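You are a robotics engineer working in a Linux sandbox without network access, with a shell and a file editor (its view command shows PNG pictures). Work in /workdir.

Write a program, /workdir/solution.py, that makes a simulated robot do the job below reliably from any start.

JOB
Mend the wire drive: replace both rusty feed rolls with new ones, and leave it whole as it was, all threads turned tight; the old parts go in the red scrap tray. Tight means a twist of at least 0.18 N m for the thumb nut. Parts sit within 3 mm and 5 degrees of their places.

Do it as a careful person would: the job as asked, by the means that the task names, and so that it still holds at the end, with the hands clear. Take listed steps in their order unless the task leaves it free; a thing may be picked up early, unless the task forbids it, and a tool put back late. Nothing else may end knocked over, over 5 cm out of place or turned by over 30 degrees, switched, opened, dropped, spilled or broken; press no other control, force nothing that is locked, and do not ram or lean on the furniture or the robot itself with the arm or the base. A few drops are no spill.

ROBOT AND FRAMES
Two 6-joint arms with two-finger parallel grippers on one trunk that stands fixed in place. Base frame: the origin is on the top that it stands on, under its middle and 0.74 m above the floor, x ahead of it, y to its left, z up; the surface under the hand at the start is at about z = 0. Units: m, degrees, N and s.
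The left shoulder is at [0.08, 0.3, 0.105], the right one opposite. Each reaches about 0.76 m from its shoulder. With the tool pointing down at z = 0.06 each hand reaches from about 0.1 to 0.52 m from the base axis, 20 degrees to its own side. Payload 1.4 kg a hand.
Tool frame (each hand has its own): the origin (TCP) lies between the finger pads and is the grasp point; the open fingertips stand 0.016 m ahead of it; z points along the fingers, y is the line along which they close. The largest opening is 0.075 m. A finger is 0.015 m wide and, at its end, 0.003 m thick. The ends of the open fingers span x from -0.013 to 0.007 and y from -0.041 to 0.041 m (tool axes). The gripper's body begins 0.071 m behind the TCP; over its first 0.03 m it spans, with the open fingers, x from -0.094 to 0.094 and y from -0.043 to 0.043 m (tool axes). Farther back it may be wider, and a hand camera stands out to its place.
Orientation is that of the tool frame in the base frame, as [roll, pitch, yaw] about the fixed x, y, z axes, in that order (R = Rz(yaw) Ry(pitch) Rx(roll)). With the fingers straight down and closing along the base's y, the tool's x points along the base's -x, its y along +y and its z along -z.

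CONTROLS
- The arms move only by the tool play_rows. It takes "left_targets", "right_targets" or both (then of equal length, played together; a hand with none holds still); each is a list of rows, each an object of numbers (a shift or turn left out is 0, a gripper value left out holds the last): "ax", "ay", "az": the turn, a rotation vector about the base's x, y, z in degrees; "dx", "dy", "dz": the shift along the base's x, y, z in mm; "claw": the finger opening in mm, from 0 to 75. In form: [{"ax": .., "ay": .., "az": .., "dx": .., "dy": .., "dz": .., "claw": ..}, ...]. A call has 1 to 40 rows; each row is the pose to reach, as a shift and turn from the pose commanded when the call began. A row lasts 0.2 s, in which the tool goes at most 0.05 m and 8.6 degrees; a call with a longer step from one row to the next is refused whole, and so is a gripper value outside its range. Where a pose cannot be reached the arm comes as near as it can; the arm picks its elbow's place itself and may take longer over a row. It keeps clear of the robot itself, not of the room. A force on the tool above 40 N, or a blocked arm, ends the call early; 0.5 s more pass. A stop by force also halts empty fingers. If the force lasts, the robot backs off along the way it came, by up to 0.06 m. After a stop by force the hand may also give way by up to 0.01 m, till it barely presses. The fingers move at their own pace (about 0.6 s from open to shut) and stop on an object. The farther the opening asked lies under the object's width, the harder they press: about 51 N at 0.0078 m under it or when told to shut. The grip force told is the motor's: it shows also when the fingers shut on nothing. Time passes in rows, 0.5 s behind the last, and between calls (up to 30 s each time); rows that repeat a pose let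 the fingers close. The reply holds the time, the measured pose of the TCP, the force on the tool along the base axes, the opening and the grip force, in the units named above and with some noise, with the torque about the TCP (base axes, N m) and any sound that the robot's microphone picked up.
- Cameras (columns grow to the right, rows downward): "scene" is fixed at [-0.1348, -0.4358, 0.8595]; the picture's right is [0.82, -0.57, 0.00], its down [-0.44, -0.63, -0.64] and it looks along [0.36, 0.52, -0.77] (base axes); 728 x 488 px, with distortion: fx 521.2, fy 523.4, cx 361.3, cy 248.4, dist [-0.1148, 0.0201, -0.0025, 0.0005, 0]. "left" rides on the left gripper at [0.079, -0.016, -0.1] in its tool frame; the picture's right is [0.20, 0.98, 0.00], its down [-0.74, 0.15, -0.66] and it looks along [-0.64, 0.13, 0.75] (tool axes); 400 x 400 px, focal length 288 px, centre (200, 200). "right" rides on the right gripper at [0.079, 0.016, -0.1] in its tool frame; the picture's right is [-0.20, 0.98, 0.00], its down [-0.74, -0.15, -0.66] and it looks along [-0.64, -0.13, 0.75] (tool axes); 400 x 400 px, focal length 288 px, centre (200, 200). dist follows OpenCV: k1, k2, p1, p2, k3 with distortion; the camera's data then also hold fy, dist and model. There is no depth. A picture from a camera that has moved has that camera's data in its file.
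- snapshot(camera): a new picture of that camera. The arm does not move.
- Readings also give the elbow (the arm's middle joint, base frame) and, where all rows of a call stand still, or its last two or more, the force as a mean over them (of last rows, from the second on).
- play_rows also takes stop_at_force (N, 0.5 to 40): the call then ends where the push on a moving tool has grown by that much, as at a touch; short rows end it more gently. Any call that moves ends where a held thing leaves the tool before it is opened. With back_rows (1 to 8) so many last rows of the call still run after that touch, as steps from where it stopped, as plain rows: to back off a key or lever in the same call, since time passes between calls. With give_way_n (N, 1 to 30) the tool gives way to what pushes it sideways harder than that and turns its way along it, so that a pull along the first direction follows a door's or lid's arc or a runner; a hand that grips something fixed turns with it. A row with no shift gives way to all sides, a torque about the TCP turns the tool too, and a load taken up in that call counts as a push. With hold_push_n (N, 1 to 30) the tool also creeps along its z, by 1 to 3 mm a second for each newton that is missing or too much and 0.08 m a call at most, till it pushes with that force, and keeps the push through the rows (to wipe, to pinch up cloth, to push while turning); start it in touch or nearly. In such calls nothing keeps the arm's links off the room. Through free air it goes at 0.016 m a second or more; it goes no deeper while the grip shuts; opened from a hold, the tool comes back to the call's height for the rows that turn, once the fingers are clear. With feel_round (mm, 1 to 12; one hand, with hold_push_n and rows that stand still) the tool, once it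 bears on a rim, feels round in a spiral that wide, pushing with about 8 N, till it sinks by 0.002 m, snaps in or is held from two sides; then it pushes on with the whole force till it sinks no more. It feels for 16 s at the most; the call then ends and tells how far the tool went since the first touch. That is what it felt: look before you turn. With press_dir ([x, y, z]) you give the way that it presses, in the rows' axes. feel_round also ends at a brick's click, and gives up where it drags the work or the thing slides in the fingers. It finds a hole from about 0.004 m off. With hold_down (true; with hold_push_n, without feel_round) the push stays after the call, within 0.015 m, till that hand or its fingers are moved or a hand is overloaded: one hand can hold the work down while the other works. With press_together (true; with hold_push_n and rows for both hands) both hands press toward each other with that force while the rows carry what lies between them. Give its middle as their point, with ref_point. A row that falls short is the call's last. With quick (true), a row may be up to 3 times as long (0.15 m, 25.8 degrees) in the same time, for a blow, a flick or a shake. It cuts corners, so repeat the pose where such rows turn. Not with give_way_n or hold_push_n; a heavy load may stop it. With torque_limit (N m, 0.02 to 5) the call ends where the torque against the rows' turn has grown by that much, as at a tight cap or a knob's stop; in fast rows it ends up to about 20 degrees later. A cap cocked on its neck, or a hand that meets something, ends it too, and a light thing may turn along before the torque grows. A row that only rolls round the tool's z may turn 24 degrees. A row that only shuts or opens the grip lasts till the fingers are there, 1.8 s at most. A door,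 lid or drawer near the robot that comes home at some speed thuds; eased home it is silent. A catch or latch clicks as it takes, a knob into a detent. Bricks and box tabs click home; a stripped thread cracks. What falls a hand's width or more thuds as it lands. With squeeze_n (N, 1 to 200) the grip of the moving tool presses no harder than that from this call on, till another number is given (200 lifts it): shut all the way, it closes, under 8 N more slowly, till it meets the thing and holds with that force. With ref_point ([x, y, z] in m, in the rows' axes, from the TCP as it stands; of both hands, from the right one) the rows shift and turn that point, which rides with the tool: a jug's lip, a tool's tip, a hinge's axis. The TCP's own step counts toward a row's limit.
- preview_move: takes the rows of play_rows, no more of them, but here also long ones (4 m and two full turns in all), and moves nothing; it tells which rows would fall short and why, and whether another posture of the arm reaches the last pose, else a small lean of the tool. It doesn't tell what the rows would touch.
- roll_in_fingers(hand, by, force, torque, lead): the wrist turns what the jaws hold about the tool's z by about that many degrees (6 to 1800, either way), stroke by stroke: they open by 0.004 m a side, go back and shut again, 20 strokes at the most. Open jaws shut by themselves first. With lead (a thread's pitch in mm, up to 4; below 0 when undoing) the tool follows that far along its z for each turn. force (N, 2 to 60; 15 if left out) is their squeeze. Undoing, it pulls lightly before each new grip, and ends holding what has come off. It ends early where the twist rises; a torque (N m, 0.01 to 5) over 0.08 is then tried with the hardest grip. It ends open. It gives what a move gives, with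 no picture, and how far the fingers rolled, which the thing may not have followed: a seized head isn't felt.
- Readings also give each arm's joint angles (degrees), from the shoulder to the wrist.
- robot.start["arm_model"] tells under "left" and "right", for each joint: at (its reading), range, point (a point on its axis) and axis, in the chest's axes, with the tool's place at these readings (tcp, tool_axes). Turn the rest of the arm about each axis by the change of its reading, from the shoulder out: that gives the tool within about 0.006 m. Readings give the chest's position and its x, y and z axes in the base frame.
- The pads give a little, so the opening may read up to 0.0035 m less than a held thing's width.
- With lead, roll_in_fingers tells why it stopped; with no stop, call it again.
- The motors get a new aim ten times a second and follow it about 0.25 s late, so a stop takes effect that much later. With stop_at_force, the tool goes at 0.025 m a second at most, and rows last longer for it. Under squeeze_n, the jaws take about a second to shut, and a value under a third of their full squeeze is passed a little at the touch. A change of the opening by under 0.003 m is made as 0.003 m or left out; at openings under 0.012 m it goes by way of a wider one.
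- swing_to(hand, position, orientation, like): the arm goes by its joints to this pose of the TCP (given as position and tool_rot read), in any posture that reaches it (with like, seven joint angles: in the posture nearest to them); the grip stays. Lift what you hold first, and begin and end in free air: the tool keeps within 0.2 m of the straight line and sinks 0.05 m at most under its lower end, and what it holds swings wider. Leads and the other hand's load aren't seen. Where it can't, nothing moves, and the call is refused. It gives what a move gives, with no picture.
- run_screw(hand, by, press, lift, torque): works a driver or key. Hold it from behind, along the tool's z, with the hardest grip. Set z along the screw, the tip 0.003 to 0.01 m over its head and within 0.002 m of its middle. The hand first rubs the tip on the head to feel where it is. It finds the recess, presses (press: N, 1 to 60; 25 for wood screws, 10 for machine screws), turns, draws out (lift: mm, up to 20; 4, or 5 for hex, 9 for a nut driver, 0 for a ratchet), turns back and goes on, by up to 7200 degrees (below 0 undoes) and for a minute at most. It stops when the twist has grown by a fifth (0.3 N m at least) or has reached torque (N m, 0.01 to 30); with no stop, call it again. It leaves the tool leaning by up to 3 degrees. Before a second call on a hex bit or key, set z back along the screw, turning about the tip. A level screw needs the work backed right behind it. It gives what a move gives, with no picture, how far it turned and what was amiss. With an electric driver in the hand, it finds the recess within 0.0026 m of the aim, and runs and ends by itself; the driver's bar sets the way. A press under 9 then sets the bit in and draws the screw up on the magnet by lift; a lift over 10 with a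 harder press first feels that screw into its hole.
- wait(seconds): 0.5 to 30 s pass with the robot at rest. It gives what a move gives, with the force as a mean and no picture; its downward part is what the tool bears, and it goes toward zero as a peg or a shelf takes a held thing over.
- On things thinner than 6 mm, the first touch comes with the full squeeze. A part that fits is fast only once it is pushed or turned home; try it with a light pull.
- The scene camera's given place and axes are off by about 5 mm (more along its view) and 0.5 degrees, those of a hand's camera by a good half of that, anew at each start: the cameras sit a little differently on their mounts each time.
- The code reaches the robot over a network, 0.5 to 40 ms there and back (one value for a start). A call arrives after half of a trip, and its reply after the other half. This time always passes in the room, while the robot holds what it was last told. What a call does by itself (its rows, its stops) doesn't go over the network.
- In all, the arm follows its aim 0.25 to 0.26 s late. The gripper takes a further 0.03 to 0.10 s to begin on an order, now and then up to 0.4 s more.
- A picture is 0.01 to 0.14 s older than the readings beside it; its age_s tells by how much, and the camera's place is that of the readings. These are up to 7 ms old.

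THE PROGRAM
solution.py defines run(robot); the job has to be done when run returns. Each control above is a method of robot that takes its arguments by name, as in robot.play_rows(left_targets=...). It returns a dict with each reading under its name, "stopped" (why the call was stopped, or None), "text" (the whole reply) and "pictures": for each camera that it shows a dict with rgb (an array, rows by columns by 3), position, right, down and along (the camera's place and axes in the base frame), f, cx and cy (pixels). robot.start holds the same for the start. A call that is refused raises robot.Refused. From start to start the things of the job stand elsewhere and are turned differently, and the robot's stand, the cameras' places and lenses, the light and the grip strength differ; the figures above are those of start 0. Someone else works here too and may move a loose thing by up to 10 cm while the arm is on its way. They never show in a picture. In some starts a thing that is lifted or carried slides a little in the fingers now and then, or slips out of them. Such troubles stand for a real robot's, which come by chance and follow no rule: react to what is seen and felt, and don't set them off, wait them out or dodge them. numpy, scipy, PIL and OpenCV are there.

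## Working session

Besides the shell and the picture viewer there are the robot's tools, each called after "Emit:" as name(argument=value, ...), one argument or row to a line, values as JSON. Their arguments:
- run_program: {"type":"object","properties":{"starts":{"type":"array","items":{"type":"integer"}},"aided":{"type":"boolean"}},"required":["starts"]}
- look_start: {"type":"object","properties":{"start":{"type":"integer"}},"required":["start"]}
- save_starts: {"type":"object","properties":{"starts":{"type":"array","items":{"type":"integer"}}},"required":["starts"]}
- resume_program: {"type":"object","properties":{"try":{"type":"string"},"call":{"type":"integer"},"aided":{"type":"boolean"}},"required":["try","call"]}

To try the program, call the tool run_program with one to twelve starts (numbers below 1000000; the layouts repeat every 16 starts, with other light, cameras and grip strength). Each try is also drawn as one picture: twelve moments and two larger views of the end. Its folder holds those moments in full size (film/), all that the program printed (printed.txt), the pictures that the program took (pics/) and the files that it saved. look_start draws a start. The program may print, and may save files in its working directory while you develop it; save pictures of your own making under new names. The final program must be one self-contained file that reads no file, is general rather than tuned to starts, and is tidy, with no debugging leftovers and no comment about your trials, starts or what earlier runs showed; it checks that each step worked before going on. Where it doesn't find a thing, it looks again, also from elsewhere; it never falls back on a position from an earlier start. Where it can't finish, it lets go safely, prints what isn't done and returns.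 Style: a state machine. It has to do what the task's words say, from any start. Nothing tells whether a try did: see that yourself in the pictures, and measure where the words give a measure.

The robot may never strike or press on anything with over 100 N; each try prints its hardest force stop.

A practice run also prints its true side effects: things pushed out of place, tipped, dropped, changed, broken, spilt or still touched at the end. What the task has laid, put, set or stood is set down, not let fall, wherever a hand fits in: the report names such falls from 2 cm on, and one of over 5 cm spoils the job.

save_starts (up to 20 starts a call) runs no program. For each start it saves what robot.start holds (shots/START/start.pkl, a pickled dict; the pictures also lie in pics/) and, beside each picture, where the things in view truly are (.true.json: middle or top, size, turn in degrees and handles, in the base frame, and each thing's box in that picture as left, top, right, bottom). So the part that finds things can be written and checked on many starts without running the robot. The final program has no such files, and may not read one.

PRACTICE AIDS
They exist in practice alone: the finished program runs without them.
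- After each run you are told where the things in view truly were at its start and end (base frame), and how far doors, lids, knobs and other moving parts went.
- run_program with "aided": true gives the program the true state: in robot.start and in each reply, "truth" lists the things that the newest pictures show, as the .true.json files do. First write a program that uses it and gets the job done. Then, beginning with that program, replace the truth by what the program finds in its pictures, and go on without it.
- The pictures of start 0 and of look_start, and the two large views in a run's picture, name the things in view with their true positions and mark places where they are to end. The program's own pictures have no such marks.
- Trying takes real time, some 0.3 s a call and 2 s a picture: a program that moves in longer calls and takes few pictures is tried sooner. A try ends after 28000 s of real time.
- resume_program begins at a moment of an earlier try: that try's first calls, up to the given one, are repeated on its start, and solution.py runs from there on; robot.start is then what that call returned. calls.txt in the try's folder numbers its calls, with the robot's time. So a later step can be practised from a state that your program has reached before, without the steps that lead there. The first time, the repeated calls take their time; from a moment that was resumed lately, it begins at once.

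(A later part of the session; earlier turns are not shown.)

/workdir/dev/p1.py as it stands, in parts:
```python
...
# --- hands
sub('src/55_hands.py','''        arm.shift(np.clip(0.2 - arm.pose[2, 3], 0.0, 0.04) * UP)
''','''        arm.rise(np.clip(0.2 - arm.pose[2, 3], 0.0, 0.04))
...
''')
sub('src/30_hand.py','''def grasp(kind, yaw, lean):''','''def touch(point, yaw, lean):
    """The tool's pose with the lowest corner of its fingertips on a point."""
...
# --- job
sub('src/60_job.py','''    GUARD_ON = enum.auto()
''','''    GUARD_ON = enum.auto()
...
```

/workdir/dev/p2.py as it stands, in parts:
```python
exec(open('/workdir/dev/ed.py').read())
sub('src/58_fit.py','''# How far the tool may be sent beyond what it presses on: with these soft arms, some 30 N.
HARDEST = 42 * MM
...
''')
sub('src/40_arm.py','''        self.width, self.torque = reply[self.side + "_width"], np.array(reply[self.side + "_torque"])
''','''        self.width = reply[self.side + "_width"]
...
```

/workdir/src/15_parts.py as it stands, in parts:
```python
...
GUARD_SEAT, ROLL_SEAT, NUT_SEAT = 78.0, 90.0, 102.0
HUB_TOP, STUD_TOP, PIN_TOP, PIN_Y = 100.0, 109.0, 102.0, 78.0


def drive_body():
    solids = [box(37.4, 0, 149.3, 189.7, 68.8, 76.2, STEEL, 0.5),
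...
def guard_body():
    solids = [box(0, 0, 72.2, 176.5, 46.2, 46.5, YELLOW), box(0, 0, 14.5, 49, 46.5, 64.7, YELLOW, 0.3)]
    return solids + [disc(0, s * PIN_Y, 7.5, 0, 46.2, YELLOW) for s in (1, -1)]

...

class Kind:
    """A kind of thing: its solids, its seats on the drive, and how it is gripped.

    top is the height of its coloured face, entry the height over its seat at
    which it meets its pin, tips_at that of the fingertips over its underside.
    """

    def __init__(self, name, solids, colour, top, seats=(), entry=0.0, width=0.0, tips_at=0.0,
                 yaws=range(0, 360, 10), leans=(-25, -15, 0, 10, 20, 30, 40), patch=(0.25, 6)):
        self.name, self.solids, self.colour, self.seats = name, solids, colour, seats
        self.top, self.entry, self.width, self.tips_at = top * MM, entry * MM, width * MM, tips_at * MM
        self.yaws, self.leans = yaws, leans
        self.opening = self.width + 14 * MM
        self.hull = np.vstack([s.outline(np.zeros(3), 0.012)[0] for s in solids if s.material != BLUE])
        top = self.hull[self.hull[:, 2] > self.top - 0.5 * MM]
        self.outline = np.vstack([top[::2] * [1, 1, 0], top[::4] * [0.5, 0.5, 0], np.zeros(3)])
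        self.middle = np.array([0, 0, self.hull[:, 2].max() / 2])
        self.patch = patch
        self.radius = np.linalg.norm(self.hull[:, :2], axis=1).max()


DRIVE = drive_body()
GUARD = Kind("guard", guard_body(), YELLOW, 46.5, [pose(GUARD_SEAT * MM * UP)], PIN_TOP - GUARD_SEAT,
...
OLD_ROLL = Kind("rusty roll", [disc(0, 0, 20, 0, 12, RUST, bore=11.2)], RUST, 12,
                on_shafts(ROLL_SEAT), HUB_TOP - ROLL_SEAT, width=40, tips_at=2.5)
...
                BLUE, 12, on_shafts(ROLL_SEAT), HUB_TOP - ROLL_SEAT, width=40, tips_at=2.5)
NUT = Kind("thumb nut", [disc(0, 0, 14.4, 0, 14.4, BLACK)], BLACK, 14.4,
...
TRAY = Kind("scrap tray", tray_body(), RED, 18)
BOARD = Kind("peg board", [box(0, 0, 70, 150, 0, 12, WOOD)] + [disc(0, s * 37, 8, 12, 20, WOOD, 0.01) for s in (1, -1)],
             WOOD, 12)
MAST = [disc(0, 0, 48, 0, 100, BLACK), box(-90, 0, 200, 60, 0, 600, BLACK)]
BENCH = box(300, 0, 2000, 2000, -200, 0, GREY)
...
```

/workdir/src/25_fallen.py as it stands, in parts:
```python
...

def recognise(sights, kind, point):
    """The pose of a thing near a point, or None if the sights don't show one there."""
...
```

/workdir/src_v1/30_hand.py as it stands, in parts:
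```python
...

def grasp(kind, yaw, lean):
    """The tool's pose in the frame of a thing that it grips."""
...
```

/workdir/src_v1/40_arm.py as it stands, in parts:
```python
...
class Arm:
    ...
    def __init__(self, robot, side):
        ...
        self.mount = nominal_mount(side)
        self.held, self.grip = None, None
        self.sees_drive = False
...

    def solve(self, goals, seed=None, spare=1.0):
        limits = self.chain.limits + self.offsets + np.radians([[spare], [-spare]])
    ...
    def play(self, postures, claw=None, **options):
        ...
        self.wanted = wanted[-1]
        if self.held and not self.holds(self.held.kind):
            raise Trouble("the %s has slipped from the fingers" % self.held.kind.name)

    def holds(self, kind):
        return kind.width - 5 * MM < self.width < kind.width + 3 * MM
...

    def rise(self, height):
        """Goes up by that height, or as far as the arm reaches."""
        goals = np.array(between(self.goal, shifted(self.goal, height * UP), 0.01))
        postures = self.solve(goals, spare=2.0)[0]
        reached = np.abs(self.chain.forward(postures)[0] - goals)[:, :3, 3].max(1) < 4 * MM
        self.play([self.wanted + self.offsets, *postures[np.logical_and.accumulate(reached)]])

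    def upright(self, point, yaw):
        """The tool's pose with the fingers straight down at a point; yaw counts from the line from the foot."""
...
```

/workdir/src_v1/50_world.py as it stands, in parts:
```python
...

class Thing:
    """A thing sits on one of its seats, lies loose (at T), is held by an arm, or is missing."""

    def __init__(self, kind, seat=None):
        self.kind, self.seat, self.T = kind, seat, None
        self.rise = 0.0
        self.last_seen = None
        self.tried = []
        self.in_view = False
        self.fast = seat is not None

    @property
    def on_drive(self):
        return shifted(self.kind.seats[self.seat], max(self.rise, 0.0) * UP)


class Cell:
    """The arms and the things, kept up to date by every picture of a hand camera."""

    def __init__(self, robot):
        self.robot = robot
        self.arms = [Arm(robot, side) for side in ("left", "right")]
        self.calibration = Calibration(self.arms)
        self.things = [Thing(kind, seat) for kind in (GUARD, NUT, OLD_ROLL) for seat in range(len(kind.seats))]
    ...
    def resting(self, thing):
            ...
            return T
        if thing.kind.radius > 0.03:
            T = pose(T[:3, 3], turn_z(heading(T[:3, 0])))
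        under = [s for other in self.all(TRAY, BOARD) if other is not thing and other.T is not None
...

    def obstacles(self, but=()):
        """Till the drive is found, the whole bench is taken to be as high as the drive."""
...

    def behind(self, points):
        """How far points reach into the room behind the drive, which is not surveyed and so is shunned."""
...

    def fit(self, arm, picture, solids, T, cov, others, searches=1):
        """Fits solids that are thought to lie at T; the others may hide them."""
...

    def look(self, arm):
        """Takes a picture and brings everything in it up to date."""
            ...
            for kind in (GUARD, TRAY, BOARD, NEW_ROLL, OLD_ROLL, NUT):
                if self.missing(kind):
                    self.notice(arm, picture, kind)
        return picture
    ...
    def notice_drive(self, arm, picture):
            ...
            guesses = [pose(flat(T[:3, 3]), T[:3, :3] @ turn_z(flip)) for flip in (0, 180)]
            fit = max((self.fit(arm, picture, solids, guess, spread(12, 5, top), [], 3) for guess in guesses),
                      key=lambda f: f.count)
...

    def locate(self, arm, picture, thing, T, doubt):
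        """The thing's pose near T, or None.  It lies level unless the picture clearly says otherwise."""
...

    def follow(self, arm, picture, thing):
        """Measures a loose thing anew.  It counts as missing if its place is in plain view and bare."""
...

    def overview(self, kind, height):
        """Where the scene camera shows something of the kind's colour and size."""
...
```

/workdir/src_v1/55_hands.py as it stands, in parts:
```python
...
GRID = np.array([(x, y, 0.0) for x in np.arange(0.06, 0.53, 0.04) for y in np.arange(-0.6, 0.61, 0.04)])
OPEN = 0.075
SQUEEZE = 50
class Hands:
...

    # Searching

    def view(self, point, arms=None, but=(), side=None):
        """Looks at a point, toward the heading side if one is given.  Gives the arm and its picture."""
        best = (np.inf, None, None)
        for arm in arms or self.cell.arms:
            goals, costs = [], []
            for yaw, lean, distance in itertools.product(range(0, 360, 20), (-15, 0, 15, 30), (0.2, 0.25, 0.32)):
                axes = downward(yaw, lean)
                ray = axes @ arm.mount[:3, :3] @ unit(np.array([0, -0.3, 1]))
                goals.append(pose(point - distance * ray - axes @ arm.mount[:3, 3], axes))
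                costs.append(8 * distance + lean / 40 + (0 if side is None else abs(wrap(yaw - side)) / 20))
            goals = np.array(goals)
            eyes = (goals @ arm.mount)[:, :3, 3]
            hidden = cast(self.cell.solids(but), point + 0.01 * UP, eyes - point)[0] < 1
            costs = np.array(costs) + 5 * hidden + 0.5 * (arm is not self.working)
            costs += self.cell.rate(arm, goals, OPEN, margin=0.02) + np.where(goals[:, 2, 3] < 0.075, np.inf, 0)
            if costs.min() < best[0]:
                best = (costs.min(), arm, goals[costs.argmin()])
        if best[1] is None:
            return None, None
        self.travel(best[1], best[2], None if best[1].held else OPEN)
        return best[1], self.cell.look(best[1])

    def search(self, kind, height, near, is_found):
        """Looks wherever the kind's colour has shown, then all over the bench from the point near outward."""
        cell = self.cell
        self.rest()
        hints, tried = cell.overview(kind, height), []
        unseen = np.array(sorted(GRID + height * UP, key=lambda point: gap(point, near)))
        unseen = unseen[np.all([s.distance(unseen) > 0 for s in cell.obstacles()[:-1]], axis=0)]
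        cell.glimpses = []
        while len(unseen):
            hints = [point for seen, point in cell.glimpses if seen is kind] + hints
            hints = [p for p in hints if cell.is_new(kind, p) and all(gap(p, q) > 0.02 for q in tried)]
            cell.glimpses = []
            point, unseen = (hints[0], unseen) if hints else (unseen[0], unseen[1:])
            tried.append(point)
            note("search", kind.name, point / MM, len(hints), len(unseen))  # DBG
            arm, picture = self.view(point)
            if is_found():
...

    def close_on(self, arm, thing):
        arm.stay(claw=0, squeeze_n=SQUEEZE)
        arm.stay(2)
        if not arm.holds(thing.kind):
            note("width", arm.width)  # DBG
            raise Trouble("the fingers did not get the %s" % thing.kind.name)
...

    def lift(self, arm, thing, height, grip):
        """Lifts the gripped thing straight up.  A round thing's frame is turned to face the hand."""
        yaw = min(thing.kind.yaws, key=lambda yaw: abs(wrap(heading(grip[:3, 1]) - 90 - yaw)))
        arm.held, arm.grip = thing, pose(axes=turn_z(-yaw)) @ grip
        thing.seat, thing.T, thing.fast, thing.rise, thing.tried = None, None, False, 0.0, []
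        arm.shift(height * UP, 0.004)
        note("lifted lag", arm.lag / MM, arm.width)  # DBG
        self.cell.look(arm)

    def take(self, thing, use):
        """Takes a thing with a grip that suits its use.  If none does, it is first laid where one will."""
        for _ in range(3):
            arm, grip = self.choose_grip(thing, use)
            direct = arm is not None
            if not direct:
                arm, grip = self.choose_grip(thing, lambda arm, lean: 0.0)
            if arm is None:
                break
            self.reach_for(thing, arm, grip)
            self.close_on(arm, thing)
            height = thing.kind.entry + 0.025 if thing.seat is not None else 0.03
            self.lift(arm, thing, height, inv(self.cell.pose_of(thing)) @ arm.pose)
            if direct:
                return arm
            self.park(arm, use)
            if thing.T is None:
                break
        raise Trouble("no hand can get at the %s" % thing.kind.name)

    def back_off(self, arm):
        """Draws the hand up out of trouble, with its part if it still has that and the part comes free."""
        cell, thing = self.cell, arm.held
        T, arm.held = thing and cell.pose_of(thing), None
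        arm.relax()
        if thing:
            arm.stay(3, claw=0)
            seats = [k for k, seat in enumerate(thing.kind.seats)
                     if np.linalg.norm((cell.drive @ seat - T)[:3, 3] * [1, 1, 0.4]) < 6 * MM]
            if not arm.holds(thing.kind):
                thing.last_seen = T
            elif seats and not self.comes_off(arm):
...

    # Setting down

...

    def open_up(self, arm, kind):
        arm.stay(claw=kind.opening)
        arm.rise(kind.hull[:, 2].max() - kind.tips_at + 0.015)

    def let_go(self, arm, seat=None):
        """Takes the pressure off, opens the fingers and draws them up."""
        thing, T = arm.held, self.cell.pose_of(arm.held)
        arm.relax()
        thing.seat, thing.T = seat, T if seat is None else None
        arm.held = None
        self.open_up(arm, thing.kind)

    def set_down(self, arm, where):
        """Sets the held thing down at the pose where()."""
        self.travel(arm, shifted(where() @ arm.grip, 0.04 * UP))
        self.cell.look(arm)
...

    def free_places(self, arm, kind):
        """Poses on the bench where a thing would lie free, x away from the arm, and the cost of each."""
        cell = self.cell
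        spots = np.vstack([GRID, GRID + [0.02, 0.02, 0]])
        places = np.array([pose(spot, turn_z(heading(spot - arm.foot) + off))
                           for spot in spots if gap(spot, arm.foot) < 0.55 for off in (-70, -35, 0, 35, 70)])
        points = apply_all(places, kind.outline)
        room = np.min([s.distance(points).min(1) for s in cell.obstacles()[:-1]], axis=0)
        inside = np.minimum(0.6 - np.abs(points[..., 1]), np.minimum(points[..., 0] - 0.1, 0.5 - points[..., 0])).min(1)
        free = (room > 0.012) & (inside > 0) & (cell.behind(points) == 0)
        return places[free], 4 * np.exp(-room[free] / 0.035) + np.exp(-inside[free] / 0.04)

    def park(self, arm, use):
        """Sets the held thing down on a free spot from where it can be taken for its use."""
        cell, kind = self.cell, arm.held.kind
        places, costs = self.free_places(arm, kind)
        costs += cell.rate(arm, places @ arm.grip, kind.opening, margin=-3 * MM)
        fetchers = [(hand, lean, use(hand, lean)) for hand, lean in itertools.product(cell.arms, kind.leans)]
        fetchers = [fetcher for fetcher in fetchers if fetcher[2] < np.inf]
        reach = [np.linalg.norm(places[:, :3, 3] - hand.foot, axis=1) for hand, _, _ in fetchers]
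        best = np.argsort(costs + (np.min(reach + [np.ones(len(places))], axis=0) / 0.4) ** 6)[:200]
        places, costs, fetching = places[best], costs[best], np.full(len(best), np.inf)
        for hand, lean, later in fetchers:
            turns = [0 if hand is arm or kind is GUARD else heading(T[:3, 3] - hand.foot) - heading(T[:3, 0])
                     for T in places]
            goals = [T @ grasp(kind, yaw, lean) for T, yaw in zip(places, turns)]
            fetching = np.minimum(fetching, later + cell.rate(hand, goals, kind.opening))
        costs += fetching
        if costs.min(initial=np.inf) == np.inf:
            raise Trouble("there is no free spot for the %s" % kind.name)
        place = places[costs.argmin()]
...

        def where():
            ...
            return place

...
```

View /workdir/dev/m.png

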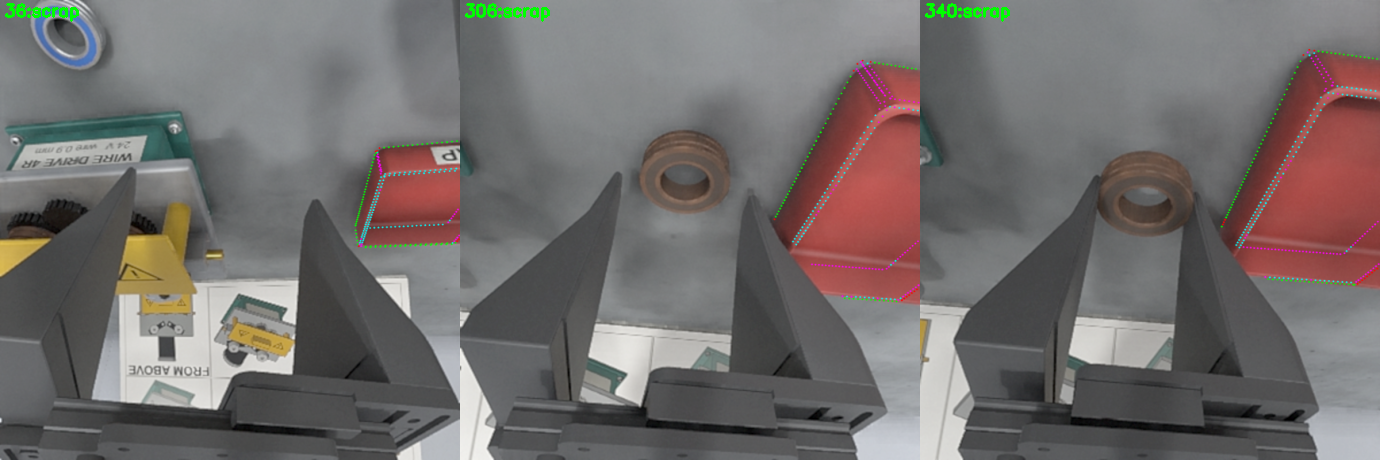

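```bash
cd /workdir && python3 - <<'EOF'
exec(open('/workdir/dev/ed.py').read())
# ---- parts
between('src/15_parts.py','class Kind:','TRAY = Kind','''class Kind:
    """A kind of thing: its solids, its seats on the drive, and how it is gripped.

    top is the height of its coloured face, entry the height over its seat at
    which it meets its pin, tips_at that of the fingertips over its underside.
    patch bounds its area in a picture, in squares of its radius; plain is the
    least share of its edges that a picture must show.
    """

    def __init__(self, name, solids, colour, top, seats=(), entry=0.0, width=0.0, tips_at=0.0,
                 yaws=range(0, 360, 10), leans=(-25, -15, 0, 10, 20, 30, 40), patch=(0.25, 6), plain=0.55):
        self.name, self.solids, self.colour, self.seats = name, solids, colour, seats
        self.top, self.entry, self.width, self.tips_at = top * MM, entry * MM, width * MM, tips_at * MM
        self.yaws, self.leans, self.patch, self.plain = yaws, leans, patch, plain
        self.opening = self.width + SLACK
        self.hull = np.vstack([s.outline(np.zeros(3), 0.012)[0] for s in solids if s.material != BLUE])
        self.height = self.hull[:, 2].max()
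        self.middle = self.height / 2 * UP
        self.radius = np.linalg.norm(self.hull[:, :2], axis=1).max()
        top = self.hull[self.hull[:, 2] > self.top - 0.5 * MM]
        self.outline = np.vstack([top[::2] * [1, 1, 0], top[::4] * [0.5, 0.5, 0], np.zeros(3)])


DRIVE = drive_body()
GUARD = Kind("guard", guard_body(), YELLOW, 46.5, [pose(GUARD_SEAT * MM * UP)], PIN_TOP - GUARD_SEAT,
             width=50, tips_at=50, yaws=(0,), leans=(20, 30), patch=(0.15, 3))
OLD_ROLL = Kind("rusty roll", [disc(0, 0, 20, 0, 12, RUST, bore=11.2)], RUST, 12,
                on_shafts(ROLL_SEAT), HUB_TOP - ROLL_SEAT, width=40, tips_at=2.5, plain=0.43)
NEW_ROLL = Kind("new roll", [disc(0, 0, 20, 0, 12, STEEL, 0.5, bore=11.2), disc(0, 0, 18, -0.05, 12.05, BLUE, bore=13)],
                BLUE, 12, on_shafts(ROLL_SEAT), HUB_TOP - ROLL_SEAT, width=40, tips_at=2.5)
NUT = Kind("thumb nut", [disc(0, 0, 14.4, 0, 14.4, BLACK)], BLACK, 14.4,
           on_shafts(NUT_SEAT), STUD_TOP - NUT_SEAT, width=29, tips_at=3.5, patch=(1.5, 9))
''')
sub('src/15_parts.py','''PIN_TOP, PIN_Y = 100.0, 109.0, 102.0, 78.0
''','''PIN_TOP, PIN_Y = 100.0, 109.0, 102.0, 78.0
SLEEVE = 15.0
SLACK = 14 * MM
''')
sub('src/15_parts.py','disc(0, s * PIN_Y, 7.5, 0,','disc(0, s * PIN_Y, SLEEVE / 2, 0,')
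sub('src/15_parts.py','MAST = [','PARTS = (GUARD, NUT, OLD_ROLL, NEW_ROLL)\nMAST = [')
# ---- hand
between('src/30_hand.py','def grasp(',None,'''def pinching(point, axes):
    return pose(point - axes @ PINCH, axes)


def grasp(kind, yaw, lean):
    """The tool's pose in the frame of a thing that it grips."""
    axes = downward(yaw, lean)
    return pinching((kind.tips_at - ((TIP_CORNERS - PINCH) @ axes.T)[:, 2].min()) * UP, axes)


def makeshift_grips(kind):
    """Grips for a thing that lies any way up, in groups, each with the turn that they leave to be made.

    Seen from below, the guard is taken by a sleeve; a round thing on edge may be taken by its faces.
    """
    yaws = (0, 180) if kind is GUARD else kind.yaws
    points = [np.array([0, s * PIN_Y, 14]) * MM for s in (1, -1)] if kind is GUARD else [kind.middle]
    for lean in range(-170, 181, 10):
        if abs(lean) < 50:
            yield abs(lean), [grasp(kind, yaw, lean) for yaw in yaws]
        elif kind is not GUARD or abs(lean) > 100:
            yield abs(lean), [pinching(point, downward(yaw, lean)) for yaw in yaws for point in points]
    if kind is not GUARD:
        yield 150, [pinching(kind.middle, turn_z(yaw) @ axes) for yaw in yaws for axes in (ALONG_Y, ALONG_Y.T)]


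def span(kind, grip):
    """The width of a thing between the fingers."""
    if abs(grip[2, 1]) > 0.7:
        return kind.height + 2 * MM
    return SLEEVE * MM if abs(grip[1, 3]) > 0.05 else kind.width


''')
# ---- arm
sub('src/40_arm.py','self.held, self.grip = None, None','self.held, self.grip, self.span = None, None, 0.0')
sub('src/40_arm.py','if self.held and not self.holds(self.held.kind):','if self.held and not self.grips:')
between('src/40_arm.py','    def holds(','    def follow(','')
sub('src/40_arm.py','''    def solve(self, goals, seed=None''','''    @property
    def grips(self):
        """Whether the fingers stand as far apart as the thing that they are to hold is wide."""
        return self.span - 5 * MM < self.width < self.span + 3 * MM

    def solve(self, goals, seed=None''')
# ---- fallen
between('src/25_fallen.py','def recognise(',None,'''def recognise(sights, kind, point, studs):
    """The pose of a thing near a point, or None if the sights don't show one there.

    A nut's outline tells little, so each way that it could lie is tried against its marks.
    """
    guesses = [match_outlines(sights, kind, point)]
    point = apply(guesses[0], kind.middle)
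    if kind is NUT:
        ways = [(90, yaw) for yaw in range(0, 180, 15)] + [(45, yaw) for yaw in range(0, 360, 45)]
        if min(gap(point, stud) for stud in studs) < 6 * MM:
            ways = []
        guesses = [pose(point, turn_z(yaw) @ turn([0, np.radians(tilt), 0])) @ pose(-kind.middle)
                   for tilt, yaw in [(0, 0)] + ways]
    options = []
    for guess in guesses:
        cov = spread(5, 3 if kind is NUT else 6, pose(kind.middle))
        fits = [fit_among(s.picture, s.camera, kind.solids, guess, cov, s.known) for s in sights]
        poses = [s.camera @ fit.T for s, fit in zip(sights, fits)]
        meet, union = sum(s.overlap(T[None], point) for s, T in zip(sights, poses))[:, 0]
        counts = np.array([fit.count for fit in fits]) + 1e-6
        score = meet / union + np.average([fit.agreement for fit in fits], weights=counts)
        for flip in (np.eye(4), pose(2 * kind.middle, turn([np.pi, 0, 0])))[:1 if kind is GUARD else 2]:
            T = poses[counts.argmax()] @ flip
            if kind is NUT:
                marks = np.mean([s.nut_marks(seen @ flip) for s, seen in zip(sights, poses)])
                options.append((score + 1.5 * marks - 0.1 * (20 < tilt_of(guess) < 70), meet / union, T))
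            else:
                options.append((score + 0.01 * T[2, 2], meet / union, T))
    score, overlap, T = max(options, key=lambda option: option[0])
    note("recognise", kind.name, " | ".join("%.2f %.2f t%.0f h%.0f" % (o[0], o[1], tilt_of(o[2]), heading(o[2][:3, 2])) for o in sorted(options, key=lambda o: -o[0])[:3]), against_truth(None, kind, T))  # DBG
    return T if score > 1.15 and overlap > 0.48 else None


''')
# ---- world
between('src/50_world.py','class Thing:','class Cell:','''class Thing:
    """A thing sits on one of its seats, lies loose (at T), is held by an arm, or is missing."""

    def __init__(self, kind, seat=None):
        self.kind, self.seat, self.T = kind, seat, None
        self.rise = 0.0
        self.fast = seat is not None
        self.in_view = False
        self.last_seen = None
        self.fallen = False
        self.in_the_way = False
        self.tried = []

    @property
    def on_drive(self):
        return shifted(self.kind.seats[self.seat], max(self.rise, 0.0) * UP)

    def lose(self, T, fallen=True):
        """The thing is no longer at T.  One that may have fallen must be looked at from several sides."""
        self.T, self.last_seen, self.fallen = None, T, fallen


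''')
sub('src/50_world.py','''        if thing.kind.radius > 0.03:
            T = pose''','''        if thing.kind.radius > 0.03 and tilt_of(T) < 8 and T[2, 3] < 0.02:
            T = pose''')
between('src/50_world.py','    def obstacles(','    def behind(','''    def suspected(self):
        """The room that a lost guard may take up: all round where it was, and on top of the drive."""
        solids = []
        for guard in self.missing(GUARD):
            place = flat(guard.last_seen[:3, 3]) if guard.last_seen is not None else None
            if place is not None:
                solids.append(disc(*place[:2] / MM, 190, 0, GUARD.height / MM, YELLOW))
            if place is not None and gap(place, self.drive[:3, 3]) < 0.16:
                solids += placed(GUARD.solids, self.drive @ shifted(GUARD.seats[0], GUARD.entry * UP))
        return solids

    def obstacles(self, but=()):
        """Till the drive is found, the whole bench is taken to be as high as the drive."""
        bench = BENCH if self.drive is not None else BENCH.moved(pose(0.155 * UP))
        return self.solids([*but] + [arm.held for arm in self.arms]) + self.suspected() + self.furniture + [bench]

''')
between('src/50_world.py','    def fit(self','    def look(','''    def sight(self, arm, picture, kind):
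        return Sight(picture, arm.camera, kind, self.solids() + self.furniture)

''')
s=open('/workdir/src/50_world.py').read().replace('self.fit(arm, picture, ','fit_among(picture, arm.camera, '); open('/workdir/src/50_world.py','w').write(s)
sub('src/50_world.py','''                if self.missing(kind):
''','''                if self.missing(kind) and not any(thing.fallen for thing in self.missing(kind)):
''')
between('src/50_world.py','    def locate(','    def overview(','''    def locate(self, arm, picture, thing, T, doubt, least):
        """The thing's pose near T, or None.  If about level, it lies level unless the picture clearly says otherwise."""
        kind, others, camera = thing.kind, self.solids([thing]), arm.camera

        def fit(guess, turns, searches):
            cov = spread(np.array([doubt, doubt, 6]), np.array(turns), pose(kind.top / 2 * UP))
            return fit_among(picture, camera, kind.solids, guess, cov, others, searches)

        if tilt_of(T) > 20:
            best = fit(T, [4, 4, 4], 2)
        else:
            best = fit(pose(T[:3, 3], turn_z(heading(T[:3, 0]))), [1, 1, 5], 2)
            for guess in (T, camera @ best.T) if kind in PARTS else ():
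                askew = fit(guess, [4, 4, 4] if kind is GUARD else [15, 15, 1], 1)
                if askew.agreement > best.agreement + 0.05 and tilt_of(camera @ askew.T) > (3 if kind is GUARD else 7):
                    best = askew
        T = camera @ best.T
        note("locate", kind.name, "%.2f %.0f" % (best.agreement, best.count), against_truth(self, kind, T))  # DBG
        keep(arm, picture, kind.name, kind.solids, best)  # DBG
        sunk = apply(T, kind.hull)[:, 2].min() < -0.022
        return T if best.agreement > least and best.count > 10 and not sunk else None

    def follow(self, arm, picture, thing):
        """Measures a loose thing anew.  It counts as missing if its place is in plain view and bare."""
        kind, points = thing.kind, apply(thing.T, thing.kind.hull)
        shown = self.visible(arm, picture, points + 2 * MM * UP, [thing]).mean()
        T = self.locate(arm, picture, thing, thing.T, 8, kind.plain) if shown > 0.4 else None
        thing.in_view = T is not None
        if thing.in_view:
            thing.T = T
        elif shown > 0.8 and np.linalg.norm(thing.T[:3, 3] - arm.camera[:3, 3]) < 0.3:
            thing.lose(thing.T, fallen=kind is GUARD or tilt_of(thing.T) > 20 or thing.in_the_way)

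    def is_new(self, kind, point):
        """Whether a thing seen there is neither a known one, nor the bore of a roll, nor a part of the robot."""
        known = [(self.pose_of(thing), 1.5 * kind.radius) for thing in self.all(kind)]
        known += [(roll.T, 0.01) for roll in self.all(OLD_ROLL, NEW_ROLL) if kind is NUT]
        return (all(T is None or gap(T[:3, 3], point) > apart for T, apart in known)
                and all(s.distance(point + 0.01 * UP) > 0 for s in self.furniture))

    def notice(self, arm, picture, kind):
        """Finds missing things that lie level on the bench.  A large one must be in the picture as a whole."""
        for T in patches(picture, arm.camera, kind, kind.top)[:4]:
            missing, top = self.missing(kind), apply(T, kind.top * UP)
            if missing and self.is_new(kind, T[:3, 3]) and self.visible(arm, picture, top[None], self.all(TRAY, BOARD))[0]:
                T = self.locate(arm, picture, missing[0], T, 10, kind.plain + 0.05)
                if T is None or kind in (TRAY, GUARD) and picture.shows(
                        picture.project(apply(inv(arm.camera) @ T, kind.hull))).mean() < 0.75:
                    self.glimpses.append((kind, top))
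                elif self.is_new(kind, T[:3, 3]):
                    self.found(missing[0], T)

    def found(self, thing, T):
        """The guard looks the same from both ends, and is taken to have turned the least."""
        if thing.kind is GUARD and T[:3, 1] @ thing.last_seen[:3, 1] < 0:
            T = T @ pose(axes=turn_z(180))
        thing.T, thing.in_view, thing.fallen = T, True, False
        thing.in_the_way = thing.kind in PARTS and apply(T, thing.kind.hull)[:, 2].max() > 0.072

''')
# ---- hands
between('src/55_hands.py','    # Searching','    def close_on(','''    # Searching

    def view(self, point, arms=None, but=(), side=None):
        """Looks at a point, toward the heading side if one is given.  Gives the arm and its picture."""
        best = (np.inf, None, None)
        for arm in arms or self.cell.arms:
            goals, costs = [], []
            for yaw, lean, distance in itertools.product(range(0, 360, 20), (-15, 0, 15, 30), (0.2, 0.25, 0.32)):
                axes = downward(yaw, lean)
                ray = axes @ arm.mount[:3, :3] @ unit(np.array([0, -0.3, 1]))
                goals.append(pose(point - distance * ray - axes @ arm.mount[:3, 3], axes))
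                costs.append(8 * distance + lean / 40 + (0 if side is None else abs(wrap(yaw - side)) / 20))
            goals, costs = np.array(goals), np.array(costs) + 0.5 * (arm is not self.working)
            for near in point + 0.01 * (UP + AROUND):
                costs += 2.5 * (cast(self.cell.solids(but), near, (goals @ arm.mount)[:, :3, 3] - near)[0] < 1)
            costs += self.cell.rate(arm, goals, OPEN, margin=0.02) + np.where(goals[:, 2, 3] < 0.075, np.inf, 0)
            if costs.min() < best[0]:
                best = (costs.min(), arm, goals[costs.argmin()])
        if best[1] is None:
            return None, None
        self.travel(best[1], best[2], None if best[1].held else OPEN)
        return best[1], self.cell.look(best[1])

    def sweep(self, kind, height, near, first=()):
        """Looks wherever the kind's colour has shown, then all over the bench from the point near outward.

        Yields the arm and its picture at each stop.
        """
        cell = self.cell
        self.rest()
        hints, tried = [*first, *cell.overview(kind, height)], []
        unseen = np.array(sorted(GRID + height * UP, key=lambda point: gap(point, near)))
        unseen = unseen[np.all([s.distance(unseen) > 0 for s in cell.solids() + cell.furniture], axis=0)]
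        cell.glimpses = []
        while len(unseen):
            hints = [point for seen, point in cell.glimpses if seen is kind] + hints
            hints = [p for p in hints if cell.is_new(kind, p) and all(gap(p, q) > 0.02 for q in tried)]
            cell.glimpses = []
            point, unseen = (hints[0], unseen) if hints else (unseen[0], unseen[1:])
            tried.append(point)
            note("search", kind.name, point / MM, len(hints), len(unseen))  # DBG
            arm, picture = self.view(point)
            if arm:
                if len(unseen):
                    unseen = unseen[~np.all([cell.visible(arm, picture, unseen + 0.02 * d) for d in AROUND], axis=0)]
                yield arm, picture

    def examine(self, thing, point):
        """Looks at a patch from three sides.  If it is the missing thing, that is found."""
        cell, kind = self.cell, thing.kind
        arms, side, sights = None, None, []
        for off in (70, -70, 0):
            arm, picture = self.view(point, arms, side=side)
            if arm is None or thing.T is not None:
                return
            sights.append(cell.sight(arm, picture, kind))
            if arms is None:
                arms, front = [arm], heading(arm.pose[:3, 1]) - 90
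                point = min([point + (0.02 + kind.radius / 2) * UP, *sights[0].blobs()],
                            key=lambda blob: np.linalg.norm(blob - point)) if len(sights) < 0 else point
            side = front + off
        T = recognise(sights, kind, point, [(cell.drive @ seat)[:3, 3] for seat in NUT.seats])
        if T is not None and cell.is_new(kind, apply(T, kind.middle)):
            cell.found(thing, T)

    def find(self, thing):
        """Searches for a missing thing, first under the place where it was last seen.  True if it is found."""
        cell, kind = self.cell, thing.kind
        count, examined = len(cell.missing(kind)), []
        lost = thing.last_seen is not None and kind in PARTS
        near = flat((cell.drive if thing.last_seen is None else thing.last_seen)[:3, 3])
        under = near + (0.3 - cast(cell.solids() + [BENCH], near + 0.3 * UP, -UP[None])[0][0] + kind.top / 2) * UP
        for arm, picture in self.sweep(kind, kind.top, near, [under] if lost else []):
            for point in sorted(cell.sight(arm, picture, kind).blobs() if lost else [], key=lambda p: gap(p, near)):
                if (len(cell.missing(kind)) == count and on_bench(point) and cell.is_new(kind, point)
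                        and all(gap(point, other) > 0.02 for other in examined)):
                    examined.append(point)
                    self.examine(thing, point)
            if len(cell.missing(kind)) < count:
                return True
        return False

    # Taking

    def choose_grip(self, thing, options):
        """The best arm and grip for a thing, from options (arm, cost, grips).

        Grips that roll the hand, those from which the camera can't see the thing, and those tried in vain, are shunned.
        """
        cell, kind, T = self.cell, thing.kind, self.cell.resting(thing)
        top = flat(apply(T, kind.middle)) + (apply(T, kind.hull)[:, 2].max() + 1 * MM) * UP
        best = (np.inf, None, None)
        for arm, cost, grips in options:
            grips = np.array([grip for grip in grips if (T @ grip)[2, 2] < -0.64 and abs((T @ grip)[2, 1]) < 0.6])
            if cost < best[0] and len(grips):
                goals = T @ grips
                costs = cost + (goals[:, 2, 1] / 0.25) ** 2 + cell.rate(arm, goals, span(kind, grips[0]) + SLACK, [thing])
                costs += 3 * (cast(cell.solids([thing]), top, (goals @ arm.mount)[:, :3, 3] + 0.03 * UP - top)[0] < 1)
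                for hand, goal in thing.tried:
                    apart = np.linalg.norm((goals - goal) * [1.5, 1.5, 1.5, 30], axis=(1, 2))
                    costs += 4 * (hand is arm) * np.exp(-apart ** 2)
                if costs.min() < best[0]:
                    best = (costs.min(), arm, grips[costs.argmin()])
        note("grip for", kind.name, best[0], best[1] and (best[1].side, "rel lean %.0f" % angle_between(best[2][:3, 2], -UP), "world lean %.0f" % angle_between((T @ best[2])[:3, 2], -UP), "heading %.0f" % (heading((T @ best[2])[:3, 1]) - 90), span(kind, best[2])))  # DBG
        return best[1:]

    def hover(self, arm, where, offset, tolerance):
        """Brings the tool to that offset from where(), looking and correcting till it is there."""
        for _ in range(5):
            arm.line(shifted(where(), offset))
            arm.steady(tolerance / 2)
            self.cell.look(arm)
            error = where()[:3, 3] + offset - arm.pose[:3, 3]
            note("hover error", error / MM, angle_between(where()[:3, 2], arm.pose[:3, 2]))  # DBG
            if np.linalg.norm(error * [1, 1, 0.5]) < tolerance:
                return
        if np.linalg.norm(error * [1, 1, 0.5]) > 2 * tolerance:
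            raise Trouble("the %s hand does not get to its place" % arm.side)

    def reach_for(self, thing, arm, grip):
        """Brings the open fingers round a thing, from above and square to the line along which they close."""
        cell, kind = self.cell, thing.kind
        first = cell.pose_of(thing)
        goal, arm.span = first @ grip, span(kind, grip)
        thing.tried.append((arm, goal))

        def where():
            T = cell.pose_of(thing)
            if T is None or gap(T[:3, 3], first[:3, 3]) > 0.015:
                raise Trouble("the %s is not where it was" % kind.name)
            if kind is not GUARD:
                T = pose(T[:3, 3], turn_between(first[:3, 2], T[:3, 2]) @ first[:3, :3])
            return T @ grip

        away = unit(UP - goal[2, 1] * goal[:3, 1])
        clear = apply(first, kind.hull)[:, 2].max() - apply(goal, TIP_CORNERS)[:, 2].min() + 6 * MM
        stops = np.array([shifted(goal, clear * away + more * UP) for more in np.arange(0.025, 0.15, 0.01)])
        room = clearance(stops, hand_hull(arm.mount, OPEN), cell.obstacles([thing]))[0]
        self.travel(arm, stops[np.minimum(room, 6 * MM).argmax()], OPEN)
        cell.look(arm)
        goal = shifted(where(), cell.resting(thing)[:3, 3] - cell.pose_of(thing)[:3, 3])
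        if not (thing.in_view if thing.seat is None else arm.sees_drive):
            raise Trouble("the %s can't be made out" % kind.name)
        if clearance(goal[None], hand_hull(arm.mount, arm.span + SLACK), cell.obstacles([thing]))[0][0] < -1 * MM:
            raise Trouble("there is less room round the %s than it seemed" % kind.name)
        arm.stay(claw=arm.span + SLACK)
        self.hover(arm, where, clear * away, 1.5 * MM)
        arm.line(where(), 0.008)
        note("down lag", arm.lag / MM)  # DBG
        arm.steady(1 * MM, 1 * MM, 3)
        note("down lag then", arm.lag / MM)  # DBG
        if arm.lag[2] > 4 * MM:
            raise Trouble("the fingers do not get down beside the %s" % kind.name)

''')
sub('src/55_hands.py','''                arms, front = [arm], heading(arm.pose[:3, 1]) - 90
                point = min([point + (0.02 + kind.radius / 2) * UP, *sights[0].blobs()],
                            key=lambda blob: np.linalg.norm(blob - point)) if len(sights) < 0 else point
''','''                arms, front = [arm], heading(arm.pose[:3, 1]) - 90
                nearby = [blob for blob in sights[0].blobs() if gap(blob, point) < 0.02 + kind.radius]
                point = min(nearby, key=lambda blob: gap(blob, point), default=point)
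''')
sub('src/55_hands.py','OPEN = 0.075','AROUND = np.array([(x, y, 0.0) for x in (-1, 1) for y in (-1, 1)])\nOPEN = 0.075')
sub('src/55_hands.py','if not arm.holds(thing.kind):\n            note','if not arm.grips:\n            note')
between('src/55_hands.py','    def lift(','    # Setting down','''    def lift(self, arm, thing, height, grip):
        """Lifts the gripped thing straight up.  A round thing's frame is turned to face the hand."""
        yaw = min(thing.kind.yaws, key=lambda yaw: abs(wrap(heading(grip[:3, 1]) - 90 - yaw)))
        arm.held, arm.grip = thing, pose(axes=turn_z(-yaw)) @ grip
        thing.seat, thing.T, thing.rise, thing.tried = None, None, 0.0, []
        thing.fast = thing.in_the_way = False
        if arm.rise(height) < height - 0.012:
            raise Trouble("the %s can't be lifted clear" % thing.kind.name)
        note("lifted lag", arm.lag / MM, arm.width)  # DBG
        self.cell.look(arm)

    def pick_up(self, thing, arm, grip):
        """Grips and lifts a thing.  A loose one that is not as it seemed will be looked at anew."""
        try:
            self.reach_for(thing, arm, grip)
            self.close_on(arm, thing)
        except Trouble:
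            if thing.T is not None:
                thing.lose(thing.T)
            raise
        height = thing.kind.entry + 0.025 if thing.seat is not None or thing.in_the_way else 0.03
        self.lift(arm, thing, height, inv(self.cell.pose_of(thing)) @ arm.pose)

    def take(self, thing, use):
        """Takes a thing with a grip that suits its use; use(arm, lean) is the cost of that.

        If no such grip can be had, the thing is first laid where and how one can.
        """
        kind = thing.kind
        for _ in range(5):
            arm, grip = self.choose_grip(thing, [
                (arm, use(arm, lean) + abs(lean - 10) / 50, [grasp(kind, yaw, lean) for yaw in kind.yaws])
                for arm, lean in itertools.product(self.cell.arms, kind.leans)])
            if arm:
                self.pick_up(thing, arm, grip)
                return arm
            self.move(thing, use)
            if self.cell.missing(kind) and not self.find(self.cell.missing(kind)[0]) or self.cell.pose_of(thing) is None:
                break
        raise Trouble("the %s can't be taken as it is needed" % kind.name)

    def move(self, thing, use=None):
        """Lays a thing on a free spot, as upright as can be.  If it is hemmed in, a neighbour is moved instead."""
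        cell = self.cell
        middle = apply(cell.pose_of(thing), thing.kind.middle)
        apart = {other: min(s.distance(middle) for s in placed(other.kind.solids, other.T))
                 for other in cell.all(*PARTS) if other is not thing and other.T is not None}
        for mover in [thing] + sorted((other for other in apart if apart[other] < 0.07), key=apart.get):
            arm, grip = self.choose_grip(mover, [(arm, max(lean - 30, 0) / 10 + lean / 50, grips)
                                                 for lean, grips in makeshift_grips(mover.kind) for arm in cell.arms])
            if arm:
                self.pick_up(mover, arm, grip)
                return self.park(arm, use if mover is thing else None)
        raise Trouble("no hand can get at the %s" % thing.kind.name)

    def back_off(self, arm):
        """Draws the hand up out of trouble, with its part if it still has that and the part comes free."""
        cell, thing = self.cell, arm.held
        T, arm.held = thing and cell.pose_of(thing), None
        arm.relax()
        if thing:
            arm.stay(3, claw=0)
            seats = [k for k, seat in enumerate(thing.kind.seats)
                     if np.linalg.norm((cell.drive @ seat - T)[:3, 3] * [1, 1, 0.4]) < 6 * MM]
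            if arm.width < 5 * MM:
                thing.lose(T)
            elif seats and not self.comes_off(arm):
                thing.seat, thing.rise = seats[0], T[2, 3] - (cell.drive @ thing.kind.seats[seats[0]])[2, 3]
            else:
                arm.held, arm.span = thing, arm.width + 1 * MM
        if not arm.held:
            arm.stay(claw=min(arm.width + SLACK, OPEN))
        arm.rise(np.clip(0.2 - arm.pose[2, 3], 0.0, 0.04))
        cell.look(arm)

''')
between('src/55_hands.py','    def open_up(','    def set_down(','''    def open_up(self, arm, kind):
        arm.stay(claw=arm.span + SLACK)
        arm.rise(kind.height - kind.tips_at + 0.015)

    def let_go(self, arm, seat=None):
        """Takes the pressure off, opens the fingers and draws them up.  A thing set down askew will topple."""
        thing, T = arm.held, self.cell.pose_of(arm.held)
        arm.relax()
        thing.seat, thing.T = seat, T if seat is None else None
        if seat is None and tilt_of(T) > 20:
            thing.lose(T)
        arm.held = None
        self.open_up(arm, thing.kind)

''')
between('src/55_hands.py','    def free_places(',None,'''    def free_places(self, arm, kind):
        """Poses on the bench where a thing would lie free, x about away from the arm, and the cost of each."""
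        cell = self.cell
        spots = np.vstack([GRID, GRID + [0.02, 0.02, 0]])
        places = np.array([pose(spot, turn_z(heading(spot - arm.foot) + off))
                           for spot in spots if gap(spot, arm.foot) < 0.55 for off in (-95, -70, -35, 0, 35, 70, 95)])
        points = apply_all(places, kind.outline)
        room = np.min([s.distance(points).min(1) for s in cell.obstacles()[:-1]], axis=0)
        inside = np.minimum(0.6 - np.abs(points[..., 1]), np.minimum(points[..., 0] - 0.1, 0.5 - points[..., 0])).min(1)
        free = (room > 0.012) & (inside > 0) & (cell.behind(points) == 0)
        taken_here = np.linalg.norm((places[free, :3, 3] - arm.pose[:3, 3])[:, :2], axis=1) < kind.radius
        return places[free], 4 * np.exp(-room[free] / 0.035) + np.exp(-inside[free] / 0.04) + 4 * taken_here

    def stances(self, arm):
        """The ways in which the held thing could stand on a place, the hand facing along x; the most upright first."""
        kind = arm.held.kind
        yield pose(axes=turn_z(min((0, 180), key=lambda yaw: abs(wrap(heading(arm.grip[:3, 1]) - 90 - yaw)))))
        leaning = [pose(axes=downward(0, lean) @ arm.grip[:3, :3].T) for lean in (-40, -33, -25, -10, 10, 25, 35, 43)]
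        for T in sorted(leaning, key=tilt_of):
            yield shifted(T, -flat(apply(T, kind.middle)) - apply(T, kind.hull)[:, 2].min() * UP)

    def fetching(self, arm, places, fetchers):
        """The cost of taking the held thing up again from each place."""
        kind, costs = arm.held.kind, np.full(len(places), np.inf)
        for hand, lean, later in fetchers:
            turns = [0 if hand is arm or kind is GUARD else heading(T[:3, 3] - hand.foot) - heading(T[:3, 0])
                     for T in places]
            goals = [T @ grasp(kind, yaw, lean) for T, yaw in zip(places, turns)]
            costs = np.minimum(costs, later + self.cell.rate(hand, goals, kind.opening))
        return costs

    def choose_place(self, arm, use):
        """Where and how to lay the held thing so that it can be taken again for its use."""
        cell, kind = self.cell, arm.held.kind
        places, costs = self.free_places(arm, kind)
        fetchers = [(hand, lean, use(hand, lean)) for hand, lean in itertools.product(cell.arms, kind.leans)] if use else []
        fetchers = [fetcher for fetcher in fetchers if fetcher[2] < np.inf]
        reach = [np.linalg.norm(places[:, :3, 3] - hand.foot, axis=1) for hand, _, _ in fetchers or [(arm, 0, 0)]]
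        for stance in self.stances(arm):
            if (stance @ arm.grip)[2, 2] < -0.6:
                laying = costs + cell.rate(arm, places @ stance @ arm.grip, arm.span + SLACK, margin=-3 * MM)
                order = [k for k in np.argsort(laying + (np.min(reach, axis=0) / 0.4) ** 6) if laying[k] < np.inf]
                for some in np.array_split(order, len(order) // 200 + 1) if order else ():
                    later = self.fetching(arm, places[some] @ stance, fetchers) if fetchers and not tilt_of(stance) else 0
                    if (laying[some] + later).min() < np.inf:
                        return places[some[(laying[some] + later).argmin()]], stance
                if order:
                    return places[order[0]], stance
        raise Trouble("there is no free spot for the %s" % kind.name)

    def park(self, arm, use=None):
        """Sets the held thing down on a free spot."""
        cell, kind = self.cell, arm.held.kind
        place, stance = self.choose_place(arm, use)
        note("park", kind.name, place[:3, 3] / MM, heading(place[:3, 0]), "tilt %.0f" % tilt_of(stance))  # DBG

        def where():
            if min(s.distance(apply(place, kind.outline)).min() for s in cell.obstacles()[:-1]) < 4 * MM:
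                raise Trouble("the spot for the %s is not free" % kind.name)
            return place @ stance

        self.set_down(arm, where)


''')
sub('src/40_arm.py','''    def rise(self, height):
        """Goes up by that height, or as far as the arm reaches."""
        goals = np.array(between(self.goal, shifted(self.goal, height * UP), 0.01))
''','''    def rise(self, height, step=0.01):
        """Goes up by that height, or as far as the arm reaches.  Gives the height gained."""
        start = self.goal
        goals = np.array(between(start, shifted(start, height * UP), step))
''')
sub('src/40_arm.py','''*postures[np.logical_and.accumulate(reached)]])
''','''*postures[np.logical_and.accumulate(reached)]])
        return self.goal[2, 3] - start[2, 3]
''')
sub('src/55_hands.py','if arm.rise(height) <','if arm.rise(height, 4 * MM) <')
# ---- fit
sub('src/58_fit.py','self.hover(arm, where, kind.entry + 4 * MM, 0.8 * MM)','self.hover(arm, where, (kind.entry + 4 * MM) * UP, 0.8 * MM)')
sub('src/58_fit.py','self.hover(arm, where, 8 * MM, 1.5 * MM)','self.hover(arm, where, 8 * MM * UP, 1.5 * MM)')
sub('src/58_fit.py','GUARD.hull[:, 2].max()','GUARD.height')
# ---- job
sub('src/60_job.py','''    GUARD_OFF = enum.auto()
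''','''    CLEAR_DRIVE = enum.auto()
    GUARD_OFF = enum.auto()
''')
between('src/60_job.py','    TRIES = 8','    def __init__','''    TRIES = 8
    SEARCHES = 3

''')
sub('src/60_job.py','''        self.state = State.PREPARE
''','''        self.vain_searches = 0
        self.state = State.PREPARE
''')
between('src/60_job.py','    def is_scrapped(','        if self.seated(OLD_ROLL) and','''    def is_scrapped(self, roll):
        """Whether a roll lies in the tray, or lay there when it was last made out."""
        T = roll.last_seen if roll in self.cell.missing(OLD_ROLL) and not roll.fallen else roll.T
        if T is None or self.tray.T is None:
            return False
        return (np.abs(apply(inv(self.tray.T) @ T, OLD_ROLL.middle)) < [0.045, 0.065, 0.036]).all()

    def wanted(self):
        """The things to be searched for, the largest first."""
        missing = [thing for thing in self.cell.missing(TRAY, *PARTS) if not self.is_scrapped(thing)]
        return sorted(missing, key=lambda thing: -thing.kind.radius)

    def in_the_way(self):
        return [thing for thing in self.cell.all(GUARD, NUT, NEW_ROLL) if thing.in_the_way]

    def next_step(self):
        cell = self.cell
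        if cell.drive is None:
            return State.FIND_DRIVE
        if self.wanted():
            return State.FIND_PARTS
        if any(arm.held for arm in cell.arms):
            return State.PUT_ASIDE
        if self.in_the_way():
            return State.CLEAR_DRIVE
''')
sub('src/60_job.py','''if not self.is_scrapped(thing)]''','''
                   if thing.kind is not OLD_ROLL or not self.is_scrapped(thing)]''')
sub('src/60_job.py','self.cell.missing(TRAY, *PARTS) \n','self.cell.missing(TRAY, *PARTS)\n')
sub('src/60_job.py','''        hands.search(GUARD, GUARD_SEAT * MM + GUARD.top, [0.25, 0], lambda: cell.drive is not None)
''','''        if not any(cell.drive is not None for _ in hands.sweep(GUARD, GUARD_SEAT * MM + GUARD.top, [0.25, 0])):
            return self.searched_in_vain("wire drive")
''')
between('src/60_job.py','    def find_parts(','    def guard_off(','''    def find_parts(self):
        """If a thing is nowhere to be seen, the guard may cover it; it is also looked for in the other way."""
        thing = self.wanted()[0]
        if self.hands.find(thing):
            return self.next_step()
        thing.fallen = False
        if self.guard.T is not None and not self.vain_searches and not any(arm.held for arm in self.cell.arms):
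            self.hands.move(self.guard, self.hands.seating(GUARD, 0))
        return self.searched_in_vain(thing.kind.name)

    def searched_in_vain(self, name):
        print("the %s is nowhere to be seen" % name)
        self.vain_searches += 1
        return self.next_step() if self.vain_searches < self.SEARCHES else State.GIVE_UP

    def clear_drive(self):
        thing = self.in_the_way()[0]
        self.hands.move(thing, self.hands.seating(GUARD, 0) if thing is self.guard else None)
        return self.next_step()

''')
sub('src/60_job.py','others = [other.T[:3, 3] for other','others = [(other.last_seen if other.T is None else other.T)[:3, 3]\n                  for other')
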